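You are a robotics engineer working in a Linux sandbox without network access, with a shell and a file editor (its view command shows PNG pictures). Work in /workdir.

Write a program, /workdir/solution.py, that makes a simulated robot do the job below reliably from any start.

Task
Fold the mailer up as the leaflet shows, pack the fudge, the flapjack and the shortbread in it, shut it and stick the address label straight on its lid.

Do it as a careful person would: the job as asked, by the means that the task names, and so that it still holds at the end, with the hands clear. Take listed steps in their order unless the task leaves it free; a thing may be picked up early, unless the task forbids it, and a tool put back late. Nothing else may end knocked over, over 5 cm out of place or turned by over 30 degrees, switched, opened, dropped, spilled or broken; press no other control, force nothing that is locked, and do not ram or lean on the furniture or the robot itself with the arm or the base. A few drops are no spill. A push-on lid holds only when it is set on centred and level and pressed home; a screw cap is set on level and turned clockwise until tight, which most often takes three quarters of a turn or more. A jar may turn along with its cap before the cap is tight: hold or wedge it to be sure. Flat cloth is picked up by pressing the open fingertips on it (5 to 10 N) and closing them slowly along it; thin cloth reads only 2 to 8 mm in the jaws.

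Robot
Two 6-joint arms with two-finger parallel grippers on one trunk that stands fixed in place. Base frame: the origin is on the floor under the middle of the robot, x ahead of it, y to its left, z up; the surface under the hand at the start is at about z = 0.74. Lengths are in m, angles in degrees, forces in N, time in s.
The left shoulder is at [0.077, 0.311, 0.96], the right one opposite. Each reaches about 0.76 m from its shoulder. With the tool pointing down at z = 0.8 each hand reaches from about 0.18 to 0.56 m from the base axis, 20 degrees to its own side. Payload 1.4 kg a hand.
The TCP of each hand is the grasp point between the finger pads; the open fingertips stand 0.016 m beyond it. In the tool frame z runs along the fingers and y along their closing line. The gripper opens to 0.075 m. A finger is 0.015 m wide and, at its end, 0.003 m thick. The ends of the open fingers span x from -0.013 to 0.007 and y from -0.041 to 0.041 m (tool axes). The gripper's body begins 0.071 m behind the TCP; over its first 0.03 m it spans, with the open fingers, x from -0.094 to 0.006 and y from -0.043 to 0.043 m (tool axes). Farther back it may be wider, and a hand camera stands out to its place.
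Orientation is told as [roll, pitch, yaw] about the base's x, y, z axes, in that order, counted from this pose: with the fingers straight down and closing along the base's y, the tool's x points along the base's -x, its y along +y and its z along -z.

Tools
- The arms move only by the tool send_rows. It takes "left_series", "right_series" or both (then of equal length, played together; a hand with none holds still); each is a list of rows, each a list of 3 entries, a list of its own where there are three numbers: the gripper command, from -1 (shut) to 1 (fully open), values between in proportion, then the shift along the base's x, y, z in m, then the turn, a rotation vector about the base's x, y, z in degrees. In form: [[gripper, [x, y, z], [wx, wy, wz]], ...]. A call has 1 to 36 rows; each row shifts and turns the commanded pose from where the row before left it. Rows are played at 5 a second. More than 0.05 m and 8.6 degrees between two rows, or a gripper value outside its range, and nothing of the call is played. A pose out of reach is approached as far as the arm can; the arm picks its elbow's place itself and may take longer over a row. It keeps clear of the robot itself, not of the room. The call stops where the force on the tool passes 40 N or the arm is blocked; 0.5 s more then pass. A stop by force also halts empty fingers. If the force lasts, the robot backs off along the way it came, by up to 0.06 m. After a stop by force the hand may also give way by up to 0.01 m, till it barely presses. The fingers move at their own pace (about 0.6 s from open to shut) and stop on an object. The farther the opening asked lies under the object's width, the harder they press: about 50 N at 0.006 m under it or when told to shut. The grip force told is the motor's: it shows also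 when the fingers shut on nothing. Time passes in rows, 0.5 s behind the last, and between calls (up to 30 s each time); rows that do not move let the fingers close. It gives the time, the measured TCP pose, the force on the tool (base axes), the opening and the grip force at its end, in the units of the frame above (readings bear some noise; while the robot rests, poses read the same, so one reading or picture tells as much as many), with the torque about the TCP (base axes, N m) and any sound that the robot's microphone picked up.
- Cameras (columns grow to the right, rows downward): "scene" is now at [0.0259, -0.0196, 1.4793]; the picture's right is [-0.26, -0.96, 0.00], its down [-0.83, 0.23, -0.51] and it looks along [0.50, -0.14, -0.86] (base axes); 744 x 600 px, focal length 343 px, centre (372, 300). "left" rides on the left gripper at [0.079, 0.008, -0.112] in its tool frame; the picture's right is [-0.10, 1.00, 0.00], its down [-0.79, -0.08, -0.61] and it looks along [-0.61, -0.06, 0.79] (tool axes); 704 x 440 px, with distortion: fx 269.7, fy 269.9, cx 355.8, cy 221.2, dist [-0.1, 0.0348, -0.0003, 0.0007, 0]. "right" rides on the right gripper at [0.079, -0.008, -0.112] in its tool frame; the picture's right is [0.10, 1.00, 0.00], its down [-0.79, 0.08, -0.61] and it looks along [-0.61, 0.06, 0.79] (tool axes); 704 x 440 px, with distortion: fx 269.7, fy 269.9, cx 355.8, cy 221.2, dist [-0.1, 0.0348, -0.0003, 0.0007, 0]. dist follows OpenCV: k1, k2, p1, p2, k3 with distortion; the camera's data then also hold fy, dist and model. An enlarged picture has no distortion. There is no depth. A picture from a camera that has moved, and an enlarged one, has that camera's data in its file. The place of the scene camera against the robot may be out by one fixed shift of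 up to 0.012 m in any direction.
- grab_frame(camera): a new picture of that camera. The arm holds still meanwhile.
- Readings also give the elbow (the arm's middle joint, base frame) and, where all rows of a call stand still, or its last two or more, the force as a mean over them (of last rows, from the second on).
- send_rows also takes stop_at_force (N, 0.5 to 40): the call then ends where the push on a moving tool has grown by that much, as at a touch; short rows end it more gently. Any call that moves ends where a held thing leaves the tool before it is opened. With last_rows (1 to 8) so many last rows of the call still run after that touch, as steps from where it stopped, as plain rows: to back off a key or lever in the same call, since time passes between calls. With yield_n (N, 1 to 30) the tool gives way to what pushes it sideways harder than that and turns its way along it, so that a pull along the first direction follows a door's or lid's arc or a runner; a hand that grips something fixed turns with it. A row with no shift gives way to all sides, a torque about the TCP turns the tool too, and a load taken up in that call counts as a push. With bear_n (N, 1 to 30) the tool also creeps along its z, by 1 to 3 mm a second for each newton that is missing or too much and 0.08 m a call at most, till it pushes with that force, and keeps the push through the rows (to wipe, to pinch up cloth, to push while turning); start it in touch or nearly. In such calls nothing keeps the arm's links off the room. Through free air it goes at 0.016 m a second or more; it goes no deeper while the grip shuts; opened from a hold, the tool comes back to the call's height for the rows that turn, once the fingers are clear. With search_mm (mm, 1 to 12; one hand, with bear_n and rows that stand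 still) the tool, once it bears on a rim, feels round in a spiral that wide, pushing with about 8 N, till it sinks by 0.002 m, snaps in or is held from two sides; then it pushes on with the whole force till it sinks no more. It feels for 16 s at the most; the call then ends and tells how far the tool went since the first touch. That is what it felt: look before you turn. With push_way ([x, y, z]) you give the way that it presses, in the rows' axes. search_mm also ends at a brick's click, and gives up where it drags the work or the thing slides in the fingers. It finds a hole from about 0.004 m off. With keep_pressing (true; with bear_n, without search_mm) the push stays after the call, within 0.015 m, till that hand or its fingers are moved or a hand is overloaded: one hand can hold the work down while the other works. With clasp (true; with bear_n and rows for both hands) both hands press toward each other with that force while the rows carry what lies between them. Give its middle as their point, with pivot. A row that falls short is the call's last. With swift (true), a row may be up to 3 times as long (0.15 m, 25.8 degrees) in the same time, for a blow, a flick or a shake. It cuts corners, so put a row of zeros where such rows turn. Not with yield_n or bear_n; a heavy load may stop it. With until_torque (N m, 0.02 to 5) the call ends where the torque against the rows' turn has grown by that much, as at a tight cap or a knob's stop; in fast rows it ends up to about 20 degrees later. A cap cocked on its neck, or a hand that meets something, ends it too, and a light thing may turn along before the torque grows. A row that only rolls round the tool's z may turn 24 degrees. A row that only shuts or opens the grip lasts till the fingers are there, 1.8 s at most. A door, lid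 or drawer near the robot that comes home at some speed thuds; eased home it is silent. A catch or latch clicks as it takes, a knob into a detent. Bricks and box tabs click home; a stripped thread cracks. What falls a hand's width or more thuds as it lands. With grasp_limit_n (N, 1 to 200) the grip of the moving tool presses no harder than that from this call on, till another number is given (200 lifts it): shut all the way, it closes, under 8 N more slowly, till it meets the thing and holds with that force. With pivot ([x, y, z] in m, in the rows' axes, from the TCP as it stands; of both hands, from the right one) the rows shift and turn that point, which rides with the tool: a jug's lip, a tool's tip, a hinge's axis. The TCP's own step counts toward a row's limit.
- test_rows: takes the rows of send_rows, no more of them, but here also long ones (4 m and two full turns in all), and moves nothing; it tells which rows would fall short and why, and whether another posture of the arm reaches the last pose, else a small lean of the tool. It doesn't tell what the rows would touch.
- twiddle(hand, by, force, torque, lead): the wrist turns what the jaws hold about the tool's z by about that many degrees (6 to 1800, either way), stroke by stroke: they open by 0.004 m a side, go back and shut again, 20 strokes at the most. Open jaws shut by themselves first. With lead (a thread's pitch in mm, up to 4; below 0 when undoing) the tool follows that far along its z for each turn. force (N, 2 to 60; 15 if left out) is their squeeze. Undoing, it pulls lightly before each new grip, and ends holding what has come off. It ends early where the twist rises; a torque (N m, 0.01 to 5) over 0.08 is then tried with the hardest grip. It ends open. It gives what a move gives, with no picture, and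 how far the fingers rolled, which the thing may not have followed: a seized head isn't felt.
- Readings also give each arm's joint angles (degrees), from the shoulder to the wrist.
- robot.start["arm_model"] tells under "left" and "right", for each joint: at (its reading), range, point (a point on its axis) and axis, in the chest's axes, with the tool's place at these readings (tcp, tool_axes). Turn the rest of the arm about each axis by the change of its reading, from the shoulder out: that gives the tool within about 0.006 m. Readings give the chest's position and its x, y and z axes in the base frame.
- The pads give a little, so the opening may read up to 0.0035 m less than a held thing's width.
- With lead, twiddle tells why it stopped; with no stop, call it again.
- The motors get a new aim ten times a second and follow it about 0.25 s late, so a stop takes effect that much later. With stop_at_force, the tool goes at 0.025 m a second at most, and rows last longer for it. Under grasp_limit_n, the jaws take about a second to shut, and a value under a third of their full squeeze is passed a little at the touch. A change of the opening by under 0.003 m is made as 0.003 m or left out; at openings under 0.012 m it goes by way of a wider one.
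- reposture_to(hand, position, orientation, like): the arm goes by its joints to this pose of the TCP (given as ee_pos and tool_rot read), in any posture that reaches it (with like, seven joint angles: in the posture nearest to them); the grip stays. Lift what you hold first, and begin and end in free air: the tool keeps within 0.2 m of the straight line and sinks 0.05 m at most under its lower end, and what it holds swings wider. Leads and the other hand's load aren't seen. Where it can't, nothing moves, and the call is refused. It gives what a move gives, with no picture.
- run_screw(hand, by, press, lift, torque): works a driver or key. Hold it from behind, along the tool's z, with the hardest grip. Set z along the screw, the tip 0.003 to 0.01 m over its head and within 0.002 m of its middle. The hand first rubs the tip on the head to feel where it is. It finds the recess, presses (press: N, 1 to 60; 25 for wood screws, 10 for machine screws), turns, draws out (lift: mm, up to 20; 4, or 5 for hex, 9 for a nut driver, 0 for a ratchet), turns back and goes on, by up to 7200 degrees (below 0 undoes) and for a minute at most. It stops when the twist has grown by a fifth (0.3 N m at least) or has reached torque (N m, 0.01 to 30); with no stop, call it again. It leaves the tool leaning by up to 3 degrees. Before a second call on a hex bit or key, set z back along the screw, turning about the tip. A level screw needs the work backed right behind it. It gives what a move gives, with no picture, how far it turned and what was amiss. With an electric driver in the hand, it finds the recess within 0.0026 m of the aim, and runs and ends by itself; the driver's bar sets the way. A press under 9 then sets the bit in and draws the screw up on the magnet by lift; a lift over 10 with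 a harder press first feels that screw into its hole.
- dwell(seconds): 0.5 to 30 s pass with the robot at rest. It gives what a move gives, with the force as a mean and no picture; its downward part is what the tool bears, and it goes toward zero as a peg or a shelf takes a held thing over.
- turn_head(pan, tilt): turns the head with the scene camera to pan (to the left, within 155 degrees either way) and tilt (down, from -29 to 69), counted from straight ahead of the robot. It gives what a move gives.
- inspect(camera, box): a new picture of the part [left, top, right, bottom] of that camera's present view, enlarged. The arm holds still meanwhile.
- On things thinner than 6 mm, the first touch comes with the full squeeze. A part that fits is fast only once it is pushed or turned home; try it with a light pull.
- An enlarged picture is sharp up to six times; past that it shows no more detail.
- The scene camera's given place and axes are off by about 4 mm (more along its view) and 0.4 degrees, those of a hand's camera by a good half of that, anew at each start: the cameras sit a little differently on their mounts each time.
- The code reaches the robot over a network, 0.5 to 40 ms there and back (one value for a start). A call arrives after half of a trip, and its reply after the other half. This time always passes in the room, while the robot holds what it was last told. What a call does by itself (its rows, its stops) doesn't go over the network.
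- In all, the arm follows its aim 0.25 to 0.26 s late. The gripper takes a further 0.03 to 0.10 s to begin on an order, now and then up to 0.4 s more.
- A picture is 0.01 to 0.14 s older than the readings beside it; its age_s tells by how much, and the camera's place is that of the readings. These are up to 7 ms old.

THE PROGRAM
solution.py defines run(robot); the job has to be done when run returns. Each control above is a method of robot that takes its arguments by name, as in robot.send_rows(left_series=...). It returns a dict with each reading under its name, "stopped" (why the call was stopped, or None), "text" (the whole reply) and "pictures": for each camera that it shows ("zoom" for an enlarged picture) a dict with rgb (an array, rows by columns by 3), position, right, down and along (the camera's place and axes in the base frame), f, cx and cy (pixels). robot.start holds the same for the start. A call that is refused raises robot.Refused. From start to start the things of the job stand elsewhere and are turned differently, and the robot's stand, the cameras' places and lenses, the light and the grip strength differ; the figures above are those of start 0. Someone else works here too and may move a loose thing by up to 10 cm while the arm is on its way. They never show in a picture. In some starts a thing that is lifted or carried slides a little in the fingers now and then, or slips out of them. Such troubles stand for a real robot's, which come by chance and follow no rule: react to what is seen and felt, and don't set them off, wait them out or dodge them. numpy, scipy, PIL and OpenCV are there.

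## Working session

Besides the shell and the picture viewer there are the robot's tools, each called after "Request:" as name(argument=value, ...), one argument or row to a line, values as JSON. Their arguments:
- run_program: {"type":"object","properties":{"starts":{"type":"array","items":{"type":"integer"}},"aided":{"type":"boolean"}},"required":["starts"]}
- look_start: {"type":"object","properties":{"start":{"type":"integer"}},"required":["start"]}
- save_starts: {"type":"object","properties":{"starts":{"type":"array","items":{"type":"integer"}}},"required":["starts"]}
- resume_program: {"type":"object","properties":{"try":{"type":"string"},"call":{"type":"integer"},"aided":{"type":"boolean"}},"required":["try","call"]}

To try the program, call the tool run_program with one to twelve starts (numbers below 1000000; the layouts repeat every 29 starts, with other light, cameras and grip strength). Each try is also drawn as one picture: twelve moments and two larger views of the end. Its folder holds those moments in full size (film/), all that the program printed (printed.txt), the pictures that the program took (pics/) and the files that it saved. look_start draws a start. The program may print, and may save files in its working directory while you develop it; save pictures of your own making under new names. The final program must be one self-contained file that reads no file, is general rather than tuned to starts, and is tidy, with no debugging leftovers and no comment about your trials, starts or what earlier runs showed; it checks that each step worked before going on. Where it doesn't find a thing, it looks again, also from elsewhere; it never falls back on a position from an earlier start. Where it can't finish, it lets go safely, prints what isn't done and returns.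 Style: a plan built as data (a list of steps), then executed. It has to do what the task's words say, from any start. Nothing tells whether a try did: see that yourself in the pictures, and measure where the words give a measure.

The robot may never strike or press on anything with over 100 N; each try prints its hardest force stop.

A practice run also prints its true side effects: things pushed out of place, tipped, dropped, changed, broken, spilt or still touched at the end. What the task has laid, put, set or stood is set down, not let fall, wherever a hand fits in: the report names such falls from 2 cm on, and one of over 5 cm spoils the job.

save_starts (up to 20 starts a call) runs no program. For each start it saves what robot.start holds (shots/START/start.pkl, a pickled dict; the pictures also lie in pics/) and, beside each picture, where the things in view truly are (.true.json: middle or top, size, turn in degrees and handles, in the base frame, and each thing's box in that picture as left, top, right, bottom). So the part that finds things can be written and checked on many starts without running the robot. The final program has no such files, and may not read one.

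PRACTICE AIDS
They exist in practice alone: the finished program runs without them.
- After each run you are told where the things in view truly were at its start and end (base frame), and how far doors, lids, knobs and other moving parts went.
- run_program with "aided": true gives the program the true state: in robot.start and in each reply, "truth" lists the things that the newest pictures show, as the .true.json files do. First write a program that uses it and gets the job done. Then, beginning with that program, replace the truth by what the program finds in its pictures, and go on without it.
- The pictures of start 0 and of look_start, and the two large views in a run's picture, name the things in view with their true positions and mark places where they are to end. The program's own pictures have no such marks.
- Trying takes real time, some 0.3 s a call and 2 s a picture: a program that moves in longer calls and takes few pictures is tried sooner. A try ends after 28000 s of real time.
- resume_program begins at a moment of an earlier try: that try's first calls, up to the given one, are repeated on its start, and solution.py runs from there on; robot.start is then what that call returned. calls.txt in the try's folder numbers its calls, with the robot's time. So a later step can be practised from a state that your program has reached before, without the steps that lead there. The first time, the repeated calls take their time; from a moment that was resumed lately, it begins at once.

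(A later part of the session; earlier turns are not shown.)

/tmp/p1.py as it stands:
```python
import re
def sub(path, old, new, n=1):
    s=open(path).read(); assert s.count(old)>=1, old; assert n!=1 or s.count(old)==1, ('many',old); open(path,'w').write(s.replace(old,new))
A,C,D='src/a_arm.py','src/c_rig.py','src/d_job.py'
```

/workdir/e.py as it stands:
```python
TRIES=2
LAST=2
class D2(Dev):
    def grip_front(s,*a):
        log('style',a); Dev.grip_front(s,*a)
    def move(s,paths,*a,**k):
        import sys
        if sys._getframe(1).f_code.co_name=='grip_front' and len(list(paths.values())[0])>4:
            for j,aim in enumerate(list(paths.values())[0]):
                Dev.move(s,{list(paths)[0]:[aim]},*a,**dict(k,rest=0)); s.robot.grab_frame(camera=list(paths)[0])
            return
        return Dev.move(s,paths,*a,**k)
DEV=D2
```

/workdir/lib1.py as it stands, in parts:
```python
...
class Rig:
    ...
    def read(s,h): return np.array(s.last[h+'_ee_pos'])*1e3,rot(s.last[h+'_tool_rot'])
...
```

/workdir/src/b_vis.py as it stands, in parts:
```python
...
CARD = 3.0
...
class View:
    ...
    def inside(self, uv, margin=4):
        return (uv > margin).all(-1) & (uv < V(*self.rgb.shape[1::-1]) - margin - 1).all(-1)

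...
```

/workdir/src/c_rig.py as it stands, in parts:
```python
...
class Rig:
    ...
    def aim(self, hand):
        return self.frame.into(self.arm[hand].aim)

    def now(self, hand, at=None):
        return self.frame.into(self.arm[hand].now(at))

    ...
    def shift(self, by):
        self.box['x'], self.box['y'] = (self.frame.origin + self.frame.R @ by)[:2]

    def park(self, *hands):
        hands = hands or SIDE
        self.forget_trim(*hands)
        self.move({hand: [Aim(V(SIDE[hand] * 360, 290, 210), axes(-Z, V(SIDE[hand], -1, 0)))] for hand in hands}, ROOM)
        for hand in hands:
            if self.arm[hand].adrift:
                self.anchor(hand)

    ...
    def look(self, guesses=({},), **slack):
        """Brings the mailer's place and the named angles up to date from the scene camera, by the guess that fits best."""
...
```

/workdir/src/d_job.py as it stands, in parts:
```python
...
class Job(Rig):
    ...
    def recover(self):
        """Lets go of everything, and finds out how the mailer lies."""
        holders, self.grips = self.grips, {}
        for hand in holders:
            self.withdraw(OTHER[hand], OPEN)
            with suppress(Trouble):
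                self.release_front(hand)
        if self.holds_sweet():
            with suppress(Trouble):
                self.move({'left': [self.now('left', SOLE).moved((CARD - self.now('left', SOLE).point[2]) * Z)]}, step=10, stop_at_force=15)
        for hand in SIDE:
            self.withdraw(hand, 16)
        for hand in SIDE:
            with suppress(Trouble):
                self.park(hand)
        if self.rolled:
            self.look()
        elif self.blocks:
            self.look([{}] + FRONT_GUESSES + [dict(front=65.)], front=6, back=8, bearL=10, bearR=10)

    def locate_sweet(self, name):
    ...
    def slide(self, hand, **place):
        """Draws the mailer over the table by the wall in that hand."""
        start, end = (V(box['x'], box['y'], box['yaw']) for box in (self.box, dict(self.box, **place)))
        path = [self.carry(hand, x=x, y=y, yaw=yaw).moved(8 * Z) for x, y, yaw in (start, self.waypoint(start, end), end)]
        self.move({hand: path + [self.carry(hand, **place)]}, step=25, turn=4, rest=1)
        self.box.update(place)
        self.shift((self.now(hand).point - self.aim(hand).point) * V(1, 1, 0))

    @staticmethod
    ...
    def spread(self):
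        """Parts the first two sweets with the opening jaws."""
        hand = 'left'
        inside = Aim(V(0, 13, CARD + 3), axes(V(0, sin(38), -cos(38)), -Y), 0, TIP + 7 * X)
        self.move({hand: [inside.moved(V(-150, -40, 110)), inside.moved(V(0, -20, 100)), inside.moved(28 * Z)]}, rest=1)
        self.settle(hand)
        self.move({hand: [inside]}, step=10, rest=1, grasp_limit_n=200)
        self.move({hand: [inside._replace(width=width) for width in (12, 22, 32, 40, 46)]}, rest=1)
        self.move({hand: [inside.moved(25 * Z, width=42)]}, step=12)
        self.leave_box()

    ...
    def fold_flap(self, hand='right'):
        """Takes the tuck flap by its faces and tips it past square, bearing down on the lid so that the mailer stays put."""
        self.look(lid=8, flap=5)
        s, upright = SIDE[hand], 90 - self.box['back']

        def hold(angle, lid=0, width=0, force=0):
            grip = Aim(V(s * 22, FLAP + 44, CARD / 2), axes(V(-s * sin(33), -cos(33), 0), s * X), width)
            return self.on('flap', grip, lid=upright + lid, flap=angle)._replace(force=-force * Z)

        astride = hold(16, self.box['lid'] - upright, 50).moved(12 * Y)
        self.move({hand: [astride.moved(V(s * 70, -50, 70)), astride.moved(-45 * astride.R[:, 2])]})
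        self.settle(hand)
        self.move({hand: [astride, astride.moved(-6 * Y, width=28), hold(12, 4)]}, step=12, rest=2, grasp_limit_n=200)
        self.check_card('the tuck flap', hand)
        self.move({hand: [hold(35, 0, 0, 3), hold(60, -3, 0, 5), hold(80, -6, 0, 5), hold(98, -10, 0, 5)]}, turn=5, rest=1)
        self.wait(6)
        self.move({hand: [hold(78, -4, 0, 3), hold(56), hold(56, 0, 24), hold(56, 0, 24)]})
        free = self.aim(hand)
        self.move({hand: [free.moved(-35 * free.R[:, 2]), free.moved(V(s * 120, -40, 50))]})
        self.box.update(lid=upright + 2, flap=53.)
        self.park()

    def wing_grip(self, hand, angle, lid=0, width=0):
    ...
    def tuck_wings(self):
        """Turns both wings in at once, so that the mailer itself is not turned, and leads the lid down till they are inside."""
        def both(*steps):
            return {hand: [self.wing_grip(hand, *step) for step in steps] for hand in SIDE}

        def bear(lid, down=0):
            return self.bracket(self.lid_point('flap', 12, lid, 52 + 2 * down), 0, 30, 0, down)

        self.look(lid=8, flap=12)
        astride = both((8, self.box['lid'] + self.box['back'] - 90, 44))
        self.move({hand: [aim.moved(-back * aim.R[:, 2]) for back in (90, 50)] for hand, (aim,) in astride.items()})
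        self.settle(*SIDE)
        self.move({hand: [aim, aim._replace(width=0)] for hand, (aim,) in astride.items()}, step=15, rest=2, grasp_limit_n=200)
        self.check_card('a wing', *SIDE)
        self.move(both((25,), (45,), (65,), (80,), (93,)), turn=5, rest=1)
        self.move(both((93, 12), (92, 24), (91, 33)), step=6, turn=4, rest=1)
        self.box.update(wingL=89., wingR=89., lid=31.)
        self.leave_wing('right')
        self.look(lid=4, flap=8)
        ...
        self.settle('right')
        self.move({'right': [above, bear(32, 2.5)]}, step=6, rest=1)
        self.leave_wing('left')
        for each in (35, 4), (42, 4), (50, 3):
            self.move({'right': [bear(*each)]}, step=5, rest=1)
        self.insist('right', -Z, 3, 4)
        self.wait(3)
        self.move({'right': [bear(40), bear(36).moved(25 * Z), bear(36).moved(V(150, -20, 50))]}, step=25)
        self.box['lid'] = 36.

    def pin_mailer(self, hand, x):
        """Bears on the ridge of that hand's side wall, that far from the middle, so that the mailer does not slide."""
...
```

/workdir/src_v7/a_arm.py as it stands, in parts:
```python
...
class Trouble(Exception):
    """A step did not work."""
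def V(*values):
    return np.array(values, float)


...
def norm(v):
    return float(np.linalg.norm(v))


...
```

```bash
cd /workdir; cat > /tmp/q1.py <<'EOF'
exec(open('/tmp/p1.py').read())
sub(D, """        self.park(hand)
        self.look(back=5, lid=3, **{'bear' + side: 10, 'fear' + side: 10})
""", """        self.park(hand)
        ears = 'bear' + side, 'fear' + side
        self.look([dict(zip(ears, angles)) for angles in ((85., 80.), (85., 0.), (0., 80.))], back=5, lid=3, **dict.fromkeys(ears, 10))
        if min(self.box[ear] for ear in ears) < 45:
            raise Trouble('an ear has not stayed in')
""")
sub(D, """        self.shift((self.now(hand).point - self.aim(hand).point) * V(1, 1, 0))
""", """        short = (self.now(hand).point - self.aim(hand).point) * V(1, 1, 0)
        self.shift(short)
        if norm(short) > 30:
            raise Trouble('the mailer has not got to its place')
""")
sub(D, """        self.move({hand: [inside._replace(width=width) for width in (12, 22, 32, 40, 46)]}, rest=1)
""", """        if self.now(hand).point[2] > CARD + 12:
            raise Trouble('the fingers have not got between the sweets')
        self.move({hand: [inside._replace(width=width) for width in (12, 22, 32, 40, 46)]}, rest=1)
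        if self.arm[hand].width < 41:
            raise Trouble('the sweets do not part')
""")
sub(D, """        self.box.update(lid=upright + 2, flap=53.)
        self.park()
""", """        self.box['lid'] = upright + 2
        self.park()
        self.look([dict(flap=flap) for flap in (53., 10.)], lid=8, flap=12)
        if self.box['flap'] < 30:
            raise Trouble('the tuck flap has sprung back')
""")
sub(D, """        self.look(lid=8, flap=12)
        astride = both((8, self.box['lid'] + self.box['back'] - 90, 44))
""", """        astride = both((max(self.box['wingL'], 8), self.box['lid'] + self.box['back'] - 90, 44))
""")
sub(D, """        self.box['lid'] = 36.

""", """        self.look([dict(lid=36.), dict(lid=5., wingL=55., wingR=55.)], lid=6, flap=8)
        if self.box['lid'] < 22:
            raise Trouble('the wings have not stayed inside')

""")
EOF
python3 /tmp/q1.py; python3 vb6.py
```

```text
19
earL min [ 0.014  0.034 85.    78.896] med [ 0.022  0.046 85.    80.   ] max [ 0.037  0.067 91.618 80.649]
preL min [-0.028 -0.039 -0.061] med [-0.013 -0.014 -0.028] max [ 0.002 -0.    -0.002]
earR min [ 0.012  0.016 83.468 80.   ] med [ 0.028  0.046 85.    80.   ] max [ 0.043  0.068 91.321 83.701]
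preR min [-0.04  -0.029 -0.046] med [-0.009 -0.022 -0.03 ] max [ 0.003  0.004 -0.007]
flap min [ 0.05  48.866  0.691] med [ 0.083 50.709  0.731] max [ 0.099 51.961  0.754]
preflap min [-0.09  45.981 -1.976] med [-0.04  50.715  1.172] max [ 0.011 53.     6.093]
wing min [-0.008 -0.019  0.374 89.    84.043 33.894  0.71 ] med [-0.003 -0.002  0.447 89.    87.232 37.609  0.777] max [ 0.028  0.055  0.493 89.    90.23  38.735  0.789]
```

```bash
cd /workdir; cat src/a_arm.py; cat mock.py | head -80; cat mall
```

```text
"""Folds a roll-end mailer, packs three sweets in it, shuts it and labels it.

Lengths are in mm, angles in degrees, forces in N. The mailer's own frame has its origin under the
middle of its base, X to the right, Y toward the lid and Z up.
"""
import copy
import re
from collections import namedtuple
from contextlib import suppress

import cv2
import numpy as np
from scipy.spatial.transform import Rotation

X, Y, Z = np.eye(3)
SIDE = {'left': -1, 'right': 1}
OTHER = {'left': 'right', 'right': 'left'}


class Trouble(Exception):
    """A step did not work."""


def V(*values):
    return np.array(values, float)


def sin(degrees):
    return np.sin(np.radians(degrees))


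def cos(degrees):
    return np.cos(np.radians(degrees))


def atan(y, x):
    return np.degrees(np.arctan2(y, x))


def norm(v):
    return float(np.linalg.norm(v))


def unit(v):
    return np.asarray(v, float) / norm(v)


def cross(a, b):
    return V(a[1] * b[2] - a[2] * b[1], a[2] * b[0] - a[0] * b[2], a[0] * b[1] - a[1] * b[0])


def spin(axis, degrees):
    k = np.array([[0, -axis[2], axis[1]], [axis[2], 0, -axis[0]], [-axis[1], axis[0], 0]])
    return np.eye(3) + sin(degrees) * k + (1 - cos(degrees)) * k @ k


def Rw(vector):
    return Rotation.from_rotvec(vector, degrees=True).as_matrix()


def wof(R):
    return Rotation.from_matrix(R).as_rotvec(degrees=True)


def axes(z, x):
    """Tool axes with the fingers along z and the hand's camera toward x."""
    z = unit(z)
    x = unit(x - z * (x @ z))
    return np.c_[x, cross(z, x), z]


# ---------------------------------------------------------------- the arms
UPPER_ARM, FOREARM, WRIST, HAND, HAND_OFFSET = 264, 252.2, 73.9, 166.1, 44.7
JOINT_RANGE = np.array([[-148, 173], [-88, 118], [2, 175], [-87, 87], [3, 177], [-117, 117]])
SERVO = V(80, 80, 80, 20, 10, 10) * 1e3 * np.pi / 180      # N mm for each degree of lag
GEARS = V(40, 40, 40, 2.5, 2.5, 2.5) * 1e3                 # N mm for each degree that the motors do not read
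STRETCH = 14                                               # this near its full reach the arm is not where it reads
TRUNK = V(164, 869)                                        # the hands keep ahead of this x or above this z
UPRIGHT = np.diag([-1., 1, -1])                            # the tool's axes where its readings are zero
TIP = V(-2, 0, 16)
OPEN = 75


def arm_shape(hand, p, R):
    """Joint angles, spare reach, and a point and an axis for each joint, with the TCP at p."""
    s, z = SIDE[hand], R[:, 2]
    root, knuckle = V(60, -300 * s, 960), p - z * HAND - R[:, 0] * HAND_OFFSET
    pan = atan(knuckle[1] - root[1], knuckle[0] - root[0])
    ahead, left = V(cos(pan), sin(pan), 0), V(-sin(pan), cos(pan), 0)
    u = unit(z - left * (z @ left))
    shoulder, wrist = root + 20 * ahead, knuckle - u * WRIST
    r, height = (wrist - shoulder) @ ahead, wrist[2] - shoulder[2]
    spare = UPPER_ARM + FOREARM - np.hypot(r, height)
    span = min(np.hypot(r, height), UPPER_ARM + FOREARM - 1e-3)
    rise = atan(height, r) + np.degrees(np.arccos(np.clip((UPPER_ARM ** 2 + span ** 2 - FOREARM ** 2) / (2 * UPPER_ARM * span), -1, 1)))
    elbow = shoulder + UPPER_ARM * (ahead * cos(rise) + Z * sin(rise))
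    dip = atan(elbow[2] - wrist[2], (wrist - elbow) @ ahead)
    k = cross(u, left)
    joints = V(s * pan, 90 - rise, 13.8 + rise + dip, atan(-u[2], u @ ahead) - dip - 13.76,
               90 - s * np.degrees(np.arcsin(np.clip(z @ left, -1, 1))), s * atan(R[:, 0] @ cross(k, z), -R[:, 0] @ k))
    return joints, spare, np.array([root, shoulder, elbow, wrist, knuckle, knuckle]), np.array([Z, left, left, left, k, z])


def jacobian(hand, p, R, point):
    """Shift of the point and turn of the tool for a degree of each joint."""
    _, _, points, directions = arm_shape(hand, p, R)
    return np.r_[np.cross(directions, point - points).T * np.pi / 180, directions.T]


def bent(hand, p, R, change):
    """The pose after each joint has turned by so many degrees."""
    _, _, points, directions = arm_shape(hand, p, R)
    for point, direction, angle in reversed(list(zip(points, directions, change))):
        turn = spin(direction, angle)
        p, R = point + turn @ (p - point), turn @ R
    return p, R


class Aim(namedtuple('Aim', 'point R width at force', defaults=(0, TIP, np.zeros(3)))):
    """The tool's point `at` is to lie at `point`, with axes R and that opening, and to push with `force`."""

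    def tcp(self):
        return self.point - self.R @ self.at

    def about(self, at):
        return self._replace(point=self.tcp() + self.R @ at, at=at)

    def moved(self, by, **changes):
        return self._replace(point=self.point + by, **changes)

    def toward(self, other, u):
        start = self.about(other.at)
        return Aim(start.point + u * (other.point - start.point), Rw(u * wof(other.R @ self.R.T)) @ self.R,
                   self.width + u * (other.width - self.width), other.at, self.force + u * (other.force - self.force))


class Arm:
    """Keeps apart where a hand truly is, what its motors read and what they are told."""

    def __init__(self, hand, reading):
        self.hand = hand
        self.offsets, self.mount, self.trim = np.zeros(6), np.zeros(6), np.zeros(6)
        self.aim = Aim(np.zeros(3), np.eye(3), reading[hand + '_gripper_width'] * 1e3)
        self.take(reading)
        self.rebase()
        self.relax()

    def take(self, reading):
        turn = Rotation.from_euler('xyz', reading[self.hand + '_tool_rot'], degrees=True).as_matrix()
        self.read = np.array(reading[self.hand + '_ee_pos']) * 1e3, turn @ UPRIGHT
        self.width = reading[self.hand + '_gripper_width'] * 1e3
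        self.squeeze = reading[self.hand + '_grasp_force']
        self.force = np.array(reading[self.hand + '_force'])
        self.joints = list(reading[self.hand + '_joint angles'])

    def rebase(self):
        """After a stop the motors are told about what they read."""
        self.told, self.adrift = self.read, True

    def relax(self):
        self.aim, self.trim = self.now()._replace(force=np.zeros(3)), np.zeros(6)

    def torques(self, aim):
        return jacobian(self.hand, aim.tcp(), aim.R, aim.point)[:3].T @ aim.force * 180 / np.pi

    def now(self, at=None):
        """Where the hand truly is."""
        at = self.aim.at if at is None else at
        load = self.torques(self.aim) / GEARS if self.aim.force.any() else 0
        p, R = bent(self.hand, *self.read, self.offsets - load)
        return self.aim._replace(point=p + R @ at, R=R, at=at)

    def order(self, aim):
        """The pose to tell the motors, so that the hand truly meets the aim and pushes as it says; the wrist may give up a few degrees."""
        s = SIDE[self.hand]
        p, R = bent(self.hand, aim.tcp(), aim.R, self.trim - self.offsets + self.torques(aim) * (1 / SERVO + 1 / GEARS))
        for _ in range(3):
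            joints = arm_shape(self.hand, p, R)[0]
            over = np.clip(np.clip(joints, *JOINT_RANGE.T) - joints, -4, 4) * V(0, 0, 0, 1, -s, s)
            if over.any():
                eased = bent(self.hand, p, R, over)[1]
                p, R = p + (R - eased) @ aim.at, eased
        return p, R

    def ease(self, aim):
        """How far the aim lies inside the arm's reach, its joints' ranges and the room that the trunk leaves it; roughly in degrees."""
        (p, R), s = self.order(aim), SIDE[self.hand]
        told, spare, _, _ = arm_shape(self.hand, p, R)
        joints = np.array([told, arm_shape(self.hand, aim.tcp(), aim.R)[0] - self.offsets * V(s, 1, 1, 1, -s, s)] if aim.force.any() else told)
        half = max(43, aim.width / 2 + 32)
        hull = p + np.array([(x, y, z) for x, y, z in ((-94, half, -71), (6, half, -71), (-94, 43, -101), (101, 16, -116)) for y in (y, -y)]) @ R.T
        return min((spare - STRETCH) / 2, (joints - JOINT_RANGE[:, 0]).min(), (JOINT_RANGE[:, 1] - joints).min(), (hull[:, ::2] - TRUNK).max(1).min() / 1.5)

    def between(self, a, b, u):
        """The aim part of the way from a to b. Wide turns go as the joints would, which keeps the wrist in its range."""
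        aim, s = a.toward(b, u), SIDE[self.hand]
        if u < 1 and norm(wof(b.R @ a.R.T)) > 35:
            change = arm_shape(self.hand, b.tcp(), b.R)[0] - arm_shape(self.hand, a.tcp(), a.R)[0]
            return aim._replace(R=bent(self.hand, a.tcp(), a.R, u * change * V(s, 1, 1, 1, -s, s))[1])
        return aim

    def miss(self):
        now = self.now()
        return np.r_[self.aim.point - now.point, wof(self.aim.R @ now.R.T)]

    def retrim(self):
        J = jacobian(self.hand, self.aim.tcp(), self.aim.R, self.aim.point) * V(1, 1, 1, 3, 3, 3)[:, None]
        self.trim = np.clip(self.trim + .8 * np.linalg.solve(J.T @ J + .2 * np.eye(6), J.T @ (self.miss() * V(1, 1, 1, 3, 3, 3))), -4, 4)


"""mock.py [layouts ...]: dry run of solution.py without vision; prints limits that are near"""
import sys,pickle,json,os
sys.path.insert(0,'/workdir')
from lay import things
os.makedirs('/tmp/mock',exist_ok=True); os.chdir('/tmp/mock')
exec(compile(open('/workdir/solution.py').read(),'solution.py','exec')); exec(open('/workdir/geo.py').read())
SRC=open('/workdir/solution.py').read().split('\n')
class Mock:
    class Refused(Exception): pass
    def __init__(s):
        s.start=pickle.load(open('/workdir/shots/0/start.pkl','rb')); s.st=dict(s.start); s.st['clock']=0; s.st['left_grasp_force']=s.st['right_grasp_force']=50; s.w={'left':75,'right':75}; s.seen={}; s.k9=0
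        s.P={h:Arm(h,s.st).read for h in SIDE}
    def send_rows(s,left_series=None,right_series=None,**k):
        W={h:x for h,x in(('left',left_series),('right',right_series)) if x}; w=s.seen.setdefault(s.tag,{})
        def low(k,v,lim):
            if v<lim: w[k]=min(w.get(k,1e9),round(v))
        n=len(next(iter(W.values()))); s.st['clock']+=.5+.2*n
        for i in range(n):
            for h,rows in W.items():
                g,d,r=rows[i]; p,R=s.P[h]; p=p+np.array(d)*1e3; R=Rw(r)@R; s.P[h]=p,R; s.w[h]=wd=(g+1)*37.5
                j,m,_,_=arm_shape(h,p,R); low(h[0]+' reach',m,13); low(h[0]+' plate',plate(h,p,R,wd),2); low(h[0]+' table',table(h,p,R,wd),-25-40*s.tag.startswith('tip_f'))
                for q in range(6): low(h[0]+' j%d'%(q+1),min(j[q]-JOINT_RANGE[q,0],JOINT_RANGE[q,1]-j[q]),-.2)
                S=spheres(h,p,R,wd)-740*Z
                for nm,(mid,way,size) in s.obst.items():
                    if nm!='feeder' and s.tag.split(':')[0] in('pick','draw_near','pack','settle','hover_over_sweet'): continue
                    if nm=='feeder' and s.tag.split(':')[0] in('peel_label','settle'): continue
                    d=np.c_[abs((S-mid)@np.c_[way,cross(Z,way)])-size[:2]/2,S[:,2]-size[2]]
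                    low(h[0]+' '+nm,(np.linalg.norm(np.maximum(d,0),axis=1)+np.minimum(d.max(1),0)-SP[:,4]).min(),2)
            low('gap',gap((*s.P['left'],s.w['left']),(*s.P['right'],s.w['right'])),14)
        fn=s.tag.split(':')[0]
        for h in W: s.st[h+'_gripper_width']=max(s.w[h],48 if fn in('pick','pack') or fn=='settle' and s.st[h+'_gripper_width']==.048 else 64 if fn=='tip_front' and s.w[h]<50 else 9 if fn=='latch' and h not in globals()['g'].grips else 2)/1e3
        s.k9+=k.get('grasp_limit_n')==13; s.st['text']=''; s.st['heard']='click, click' if fn=='latch' and k.get('grasp_limit_n')==13 else None; return dict(s.st)
    def dwell(s,**k): return dict(s.st)
    turn_head=reposture_to=dwell
def fnd(t,z=None):
    a=t['yaw']+(90 if 'label' in t['name'] else 0); return Found(np.array(t['centre'])*1e3,V(cos(a),sin(a),0),0)
class Dry(Dev):
    def move(s,paths,*a,**k):
        f=sys._getframe(1); s.robot.r.tag='%s:%d'%(f.f_code.co_name,f.f_lineno); Job.move(s,paths,*a,**k)
        if f.f_code.co_name=='nudge': s.by=f.f_locals['by']
        for h,a in s.arm.items(): a.read=bent(h,a.aim.tcp(),a.aim.R,a.torques(a.aim)/GEARS)
        if f.f_code.co_name=='pick' and a is not None and s.now('left').point[2]<8: p,R=s.arm['left'].read; s.arm['left'].read=p+(8-s.now('left').point[2])*Z,R
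    def look(s,guesses=({},),**k): s.box.update(guesses[0]); return 1
    def look_down(s,*a,**k): pass
    def save(s,n):
        if n in('02','04','05','08','11'): s.note.append('%s y%.0f'%(n,s.box['y']))
    def calibrate(s): pass
    def label_in_jaws(s): return 0,0
    def packed(s,name):
        s.pk=not getattr(s,'pk',True)
        if s.pk: T[name]['centre']=[2,2,.756]
        return s.pk
    def label_on_lid(s): s.lb=getattr(s,'lb',0)+1; return Found(V(20,0,70),Y,0) if s.lb>1 else None
    def scene(s): pass
    zoom=hand_view=lambda s,*a:None
    def find_blank(s,**k):
        m=T['mailer']; s.box=s.box or dict(FLAT,x=m['centre'][0]*1e3,y=m['centre'][1]*1e3,yaw=m['yaw']); return 1
    def nudge(s):
        s.by=None; Job.nudge(s); b=s.by-10*Y if s.by[1]>0 else s.by/2; s.shift(b); s.note.append('NUDGE%s room%.0f'%(b[:2],s.room(s.outline(),s.box['x'],s.box['y'],s.box['yaw'])))
    def draw_near(s,w): Job.draw_near(s,w); s.note.append('HOOK'); T['shortbread']['centre'][0]-=.06
    def best_pinch(s,f):
        r=Job.best_pinch(s,f)
        if sys._getframe(1).f_code.co_name!='cost': s.note.append('%s %.0f'%r)
        return r
    def grip_front(s,*a):
        if sys._getframe(1).f_code.co_name=='draw_in': s.note.append('grip%s'%(a,))
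        Job.grip_front(s,*a)
    def waypoint(s,a,b):
        v=Job.waypoint(s,a,b); P=s.outline(); r=[s.room(P,*(p+u*(q-p))) for p,q in((a,v),(v,b)) for u in np.linspace(0,1,6)]
        if min(r)<2: s.note.append('room %.0f/%.0f/%.0f'%(r[0],min(r),r[-1]))
        return v
find_sweet=lambda v,name,*a:fnd(T[name])
find_label=lambda v,*a:fnd(T['address label'])
print=lambda *a,_p=print,**k:None if str(a[0]).startswith('The label') else _p(*a,**k)
for n in map(int,sys.argv[1:]):
    T=things(n); m=Mock(); g=Dry(Spy(m)); g.note=[]; l=fnd(T['address label']); f=fnd(T['flapjack'])
    m.obst={'feeder':(l.middle+38*l.way,l.way,FEEDER),'board':(f.middle,f.way,V(120,260,8)),'sweets':(f.middle,f.way,V(90,222,24))}
    steps(g,0); print(n,'%.0fs'%m.st['clock'],'; '.join(g.note))
    o=['%s %s'%(k,' '.join('%s=%d'%kv for kv in w.items())) for k,w in m.seen.items() if w]
    if o: print('    ',' | '.join(o))
#!/bin/bash
cd /workdir; OMP_NUM_THREADS=1 python3 mock.py 0 1 2 3 4 5 6 7 8 9 >/tmp/m1 2>&1 & OMP_NUM_THREADS=1 python3 mock.py 10 11 12 13 14 15 16 17 18 19 >/tmp/m2 2>&1; wait; cat /tmp/m1 /tmp/m2 | cut -c1-${1:-330}
```

```bash
cd /workdir; cp -r src src_v8; echo "TRIES=4" > e.py; ./mk; python3 -m pyflakes --version; cat src/a_arm.py src/b_vis.py src/c_rig.py src/d_job.py > /tmp/final.py; python3 - <<'EOF'
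import ast,re,collections
src=open('/tmp/final.py').read()
t=ast.parse(src)
names=set()
for n in ast.walk(t):
    if isinstance(n,(ast.FunctionDef,ast.ClassDef)): names.add(n.name)
for n in t.body:
    if isinstance(n,ast.Assign):
        for x in ast.walk(n.targets[0]):
            if isinstance(x,ast.Name): names.add(x.id)
for n in sorted(names):
    c=len(re.findall(r'\b'+n+r'\b',src))
    if c<2: print('unused',n)
# unused locals
for f in ast.walk(t):
    if isinstance(f,ast.FunctionDef):
        st=collections.Counter(); ld=collections.Counter()
        for x in ast.walk(f):
            if isinstance(x,ast.Name): (st if isinstance(x.ctx,ast.Store) else ld)[x.id]+=1
            if isinstance(x,ast.arg): st[x.arg]+=1
        u=[k for k in st if not ld[k] and k not in('_','self')]
        if u: print(f.name,u)
print(max(map(len,src.split('\n'))), len(src.split('\n')))
EOF
./mall 250
```

```text
unused run
180 1752
0 516s ('left', 40, 22) 6; grip('right', 70, 13, 25); 02 y-72; 04 y-72; 05 y-72; 08 y0; 11 y-32
1 508s ('right', 70, 10) 8; grip('right', 70, 13, 25); room 33/-6/-6; 02 y4; room -6/-6/11; room 11/-6/-6; room -6/-6/7; 04 y-24; 05 y-24; 08 y28; 11 y12
2 530s ('right', -40, 22) 3; NUDGE[  0. -30.] room38; ('right', 70, 0) 9; grip('right', 70, 13, 25); 02 y-112; 04 y-112; 05 y-116; 08 y0; 11 y-60
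3 524s ('left', -40, 10) 5; NUDGE[ 0. 40.] room15; ('left', 40, 0) 10; grip('right', 70, 13, 25); 02 y-60; 04 y-60; 05 y-60; 08 y16; 11 y32
4 543s ('left', 70, 0) 10; grip('right', 70, 13, 25); 02 y-52; 04 y-52; 05 y-52; 08 y0; 11 y4; HOOK; HOOK
5 521s ('right', -40, 0) 10; grip('right', 70, 13, 25); 02 y-140; 04 y-140; 05 y-140; 08 y0; 11 y-60
     set_back:1157 l sweets=-5
6 513s ('left', 40, 0) 9; grip('right', 70, 13, 25); 02 y-24; 04 y-28; 05 y-28; 08 y56; 11 y8
     set_back:1157 l sweets=-1
7 531s ('right', -70, 0) 4; NUDGE[12. 40.] room12; ('right', 40, 0) 10; grip('right', 70, 13, 25); 02 y-144; 04 y-144; 05 y-144; 08 y-12; 11 y-60
     set_back:1157 l sweets=-11 l board=0
8 530s ('left', -70, 0) -14; NUDGE[ 0. 60.] room35; ('left', 70, 10) 8; grip('right', 70, 13, 25); 02 y-48; 04 y-48; 05 y-48; 08 y32; 11 y32
9 507s ('right', 40, 0) 10; grip('right', 70, 13, 25); 02 y-72; 04 y-72; 05 y-72; 08 y0; 11 y8
10 526s ('right', 40, 0) -7; NUDGE[12. 40.] room16; ('right', 40, 10) 8; grip('right', 70, 13, 25); 02 y-4; 04 y0; 05 y-0; 08 y76; 11 y40
11 525s ('left', 40, 0) -14; NUDGE[12. 40.] room27; ('right', 70, 0) 8; grip('right', 70, 13, 25); 02 y-80; 04 y-80; 05 y-80; 08 y-0; 11 y-28
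     set_back:1157 l sweets=1
12 512s ('left', 70, 0) 10; grip('right', 70, 13, 25); 02 y-68; 04 y-68; 05 y-68; 08 y12; 11 y12
13 514s ('left', 70, 10) 8; grip('right', 70, 13, 25); 02 y-64; 04 y-64; 05 y-64; 08 y16; 11 y-4
14 510s ('right', 40, 0) 10; grip('right', 70, 13, 25); 02 y-108; 04 y-108; 05 y-108; 08 y0; 11 y-56
     set_back:1157 l sweets=-3
15 529s ('right', 70, 22) -15; NUDGE[ 0. 60.] room46; ('right', 70, 0) 7; grip('right', 70, 13, 25); 02 y-100; 04 y-100; 05 y-104; 08 y0; 11 y-60
     set_back:1157 l sweets=-2
16 533s ('right', -70, 10) 6; grip('left', 70, 13, 25); 02 y84; 04 y88; 05 y84; 08 y160; 11 y40
     slide:1095 r feeder=-6 | release_front:1070 r feeder=-6 | lift_lid:1541 r feeder=1
17 529s ('right', -40, 10) -3; NUDGE[12. 40.] room44; ('right', 70, 0) 10; grip('right', 70, 13, 25); 02 y-12; 04 y-12; 05 y-12; 08 y68; 11 y40
18 529s ('left', 40, 0) -6; NUDGE[ 0. 40.] room29; ('left', 70, 10) 8; grip('right', 70, 13, 25); 02 y-72; 04 y-72; 05 y-72; 08 y0; 11 y16
19 518s ('right', 70, 10) 8; grip('right', 70, 13, 25); 02 y-76; 04 y-76; 05 y-84; 08 y-0; 11 y-44
     set_back:1157 l sweets=2
python3.13: No module named pyflakes
```

Request:
run_program(
  starts=[203,210],
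  aided=true,
)

```text
start 203: the program ran to its end; ended at 673 s after 389 calls; force stops 0; side effects: none; picture: runs/112_start203/film.png
truly, at the start (base frame, m): mailer middle [0.452, -0.091, 0.741], turned -61.0 degrees; fudge middle [0.386, 0.269, 0.756], turned -99.0 degrees; mailer inside top [0.456, -0.089, 0.743], turned -61.0 degrees; flapjack middle [0.472, 0.26, 0.756], turned -96.0 degrees; shortbread middle [0.558, 0.25, 0.756], turned -93.0 degrees; address label middle [0.478, -0.477, 0.815], turned -63.0 degrees; orange t-shirt middle [0.42, 0.461, 0.751], its own corners (two of the hem, then the upper outer ends) [[0.54, 0.485, 0.753], [0.538, 0.42, 0.749], [0.452, 0.391, 0.749], [0.453, 0.534, 0.751]], the middle of its top edge [0.545, 0.464, 0.748], 27% lying open; label feeder middle [0.512, -0.46, 0.777], turned -63.0 degrees; mailer right front ear middle [0.43, -0.244, 0.741], turned to -0.0 degrees (shut 90.0, open 0.0); home bakes board middle [0.472, 0.26, 0.744], turned -96.0 degrees; mailer front wall middle [0.369, -0.138, 0.741], turned to 0.0 degrees (shut 90.0, open 0.0); mailer right inner wall middle [0.554, -0.272, 0.741], turned to 0.0 degrees (shut 90.0, open 0.0)
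truly, at the end (base frame, m): mailer middle [0.448, -0.028, 0.741], turned -90.0 degrees; mailer inside top [0.452, -0.028, 0.743], turned -90.0 degrees; shortbread middle [0.456, -0.03, 0.751], turned -1.0 degrees; address label middle [0.448, -0.053, 0.81], turned -90.0 degrees; orange t-shirt middle [0.42, 0.461, 0.751], its own corners (two of the hem, then the upper outer ends) [[0.54, 0.485, 0.753], [0.538, 0.42, 0.749], [0.452, 0.391, 0.749], [0.453, 0.534, 0.751]], the middle of its top edge [0.545, 0.464, 0.748], 27% lying open; home bakes board middle [0.472, 0.259, 0.744], turned -96.0 degrees; label feeder middle [0.512, -0.46, 0.777], turned -63.0 degrees; mailer right wall top middle [0.448, -0.123, 0.811], turned to 84.6 degrees (shut 90.0, open 0.0); mailer right front ear middle [0.413, -0.123, 0.775], turned to 89.6 degrees (shut 90.0, open 0.0); mailer right outer wall middle [0.448, -0.127, 0.776], turned to 89.7 degrees (shut 90.0, open 0.0); mailer right inner wall middle [0.448, -0.12, 0.777], turned to 95.7 degrees (shut 90.0, open 0.0); mailer right lid wing middle [0.448, -0.116, 0.782], turned to 88.1 degrees (shut 90.0, open 0.0); mailer left wall top middle [0.448, 0.067, 0.81], turned to 93.1 degrees (shut 90.0, open 0.0); mailer left front ear middle [0.414, 0.067, 0.775], turned to 89.5 degrees (shut 90.0, open 0.0); mailer left outer wall middle [0.448, 0.07, 0.776], turned to 89.6 degrees (shut 90.0, open 0.0); mailer left inner wall middle [0.448, 0.064, 0.776], turned to 86.8 degrees (shut 90.0, open 0.0)
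truly, parts that move: mailer right front ear turns from 90 (shut) to 0 (open) degrees: -0 at the start, -0 to 143.7 on the way, 89.6 at the end; mailer front wall turns from 90 (shut) to 0 (open) degrees: 0 at the start, -37.6 to 99.7 on the way, 89.3 at the end; mailer right inner wall turns from 90 (shut) to 0 (open) degrees: 0 at the start, -0.1 to 109.8 on the way, 95.7 at the end; mailer left inner wall turns from 90 (shut) to 0 (open) degrees: 0 at the start, 0 to 110.8 on the way, 86.8 at the end; mailer right wall top turns from 90 (shut) to 0 (open) degrees: 0 at the start, -0.1 to 99.3 on the way, 84.6 at the end; mailer right outer wall turns from 90 (shut) to 0 (open) degrees: 0 at the start, -1.9 to 90.3 on the way, 89.7 at the end; mailer left wall top turns from 90 (shut) to 0 (open) degrees: 0 at the start, 0 to 99.1 on the way, 93.1 at the end; mailer left outer wall turns from 90 (shut) to 0 (open) degrees: 0 at the start, -1.9 to 90.4 on the way, 89.6 at the end
The label lies 0.1 degrees off straight.

start 210: the program ran to its end; ended at 686 s after 398 calls; force stops 0; side effects: none; picture: runs/112_start210/film.png
truly, at the start (base frame, m): mailer middle [0.361, -0.134, 0.741], turned -96.0 degrees; fudge middle [0.312, 0.199, 0.756], turned -107.0 degrees; mailer inside top [0.365, -0.134, 0.743], turned -96.0 degrees; flapjack middle [0.396, 0.178, 0.756], turned -104.0 degrees; shortbread middle [0.481, 0.157, 0.756], turned -101.0 degrees; address label middle [0.389, -0.547, 0.815], turned -72.0 degrees; mailer left inner wall middle [0.383, 0.073, 0.741], turned to 0.0 degrees (shut 90.0, open 0.0); mailer left wall top middle [0.379, 0.036, 0.741], turned to 0.0 degrees (shut 90.0, open 0.0); home bakes board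 middle [0.396, 0.178, 0.744], turned -104.0 degrees; mailer left front ear middle [0.28, -0.002, 0.741], turned to -0.0 degrees (shut 90.0, open 0.0); mailer left outer wall middle [0.375, -0.002, 0.741], turned to 0.0 degrees (shut 90.0, open 0.0); mailer right outer wall middle [0.347, -0.266, 0.741], turned to 0.0 degrees (shut 90.0, open 0.0); mailer right front ear middle [0.254, -0.246, 0.741], turned to -0.0 degrees (shut 90.0, open 0.0); mailer right wall top middle [0.343, -0.304, 0.741], turned to 0.0 degrees (shut 90.0, open 0.0); mailer left back ear middle [0.468, -0.022, 0.741], turned to 0.0 degrees (shut 90.0, open 0.0); mailer right inner wall middle [0.339, -0.341, 0.741], turned to 0.0 degrees (shut 90.0, open 0.0)
truly, at the end (base frame, m): mailer middle [0.45, -0.029, 0.741], turned -90.0 degrees; fudge middle [0.455, -0.084, 0.751], turned 2.0 degrees; mailer inside top [0.454, -0.029, 0.743], turned -90.0 degrees; shortbread middle [0.456, -0.029, 0.751], turned 0.0 degrees; address label middle [0.453, -0.05, 0.81], turned -91.0 degrees; orange t-shirt middle [0.32, 0.411, 0.751], its own corners (two of the hem, then the upper outer ends) [[0.44, 0.435, 0.753], [0.438, 0.37, 0.749], [0.352, 0.341, 0.749], [0.353, 0.484, 0.751]], the middle of its top edge [0.446, 0.414, 0.748], 27% lying open; label feeder middle [0.425, -0.536, 0.777], turned -72.0 degrees; home bakes board middle [0.396, 0.178, 0.744], turned -104.0 degrees; mailer right wall top middle [0.45, -0.124, 0.811], turned to 87.8 degrees (shut 90.0, open 0.0); mailer right front ear middle [0.416, -0.124, 0.775], turned to 89.5 degrees (shut 90.0, open 0.0); mailer right outer wall middle [0.45, -0.127, 0.776], turned to 89.6 degrees (shut 90.0, open 0.0); mailer right inner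 wall middle [0.45, -0.121, 0.777], turned to 92.6 degrees (shut 90.0, open 0.0); mailer right lid wing middle [0.451, -0.117, 0.782], turned to 88.1 degrees (shut 90.0, open 0.0); mailer left wall top middle [0.45, 0.067, 0.811], turned to 83.3 degrees (shut 90.0, open 0.0); mailer left front ear middle [0.415, 0.066, 0.775], turned to 89.5 degrees (shut 90.0, open 0.0); mailer left outer wall middle [0.45, 0.07, 0.776], turned to 89.6 degrees (shut 90.0, open 0.0)
truly, parts that move: mailer left inner wall turns from 90 (shut) to 0 (open) degrees: 0 at the start, -0.1 to 109.9 on the way, 96.1 at the end; mailer left wall top turns from 90 (shut) to 0 (open) degrees: 0 at the start, 0 to 99.6 on the way, 83.3 at the end; mailer left front ear turns from 90 (shut) to 0 (open) degrees: -0 at the start, -0 to 141.7 on the way, 89.5 at the end; mailer left outer wall turns from 90 (shut) to 0 (open) degrees: 0 at the start, -1.6 to 90.4 on the way, 89.6 at the end; mailer right outer wall turns from 90 (shut) to 0 (open) degrees: 0 at the start, -1.9 to 90.4 on the way, 89.6 at the end; mailer right front ear turns from 90 (shut) to 0 (open) degrees: -0 at the start, -0 to 137.7 on the way, 89.5 at the end; mailer right wall top turns from 90 (shut) to 0 (open) degrees: 0 at the start, -0.1 to 99.3 on the way, 87.8 at the end; mailer left back ear turns from 90 (shut) to 0 (open) degrees: 0 at the start, -47.2 to 156.8 on the way, 89.6 at the end
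The label lies 1.3 degrees off straight.
```

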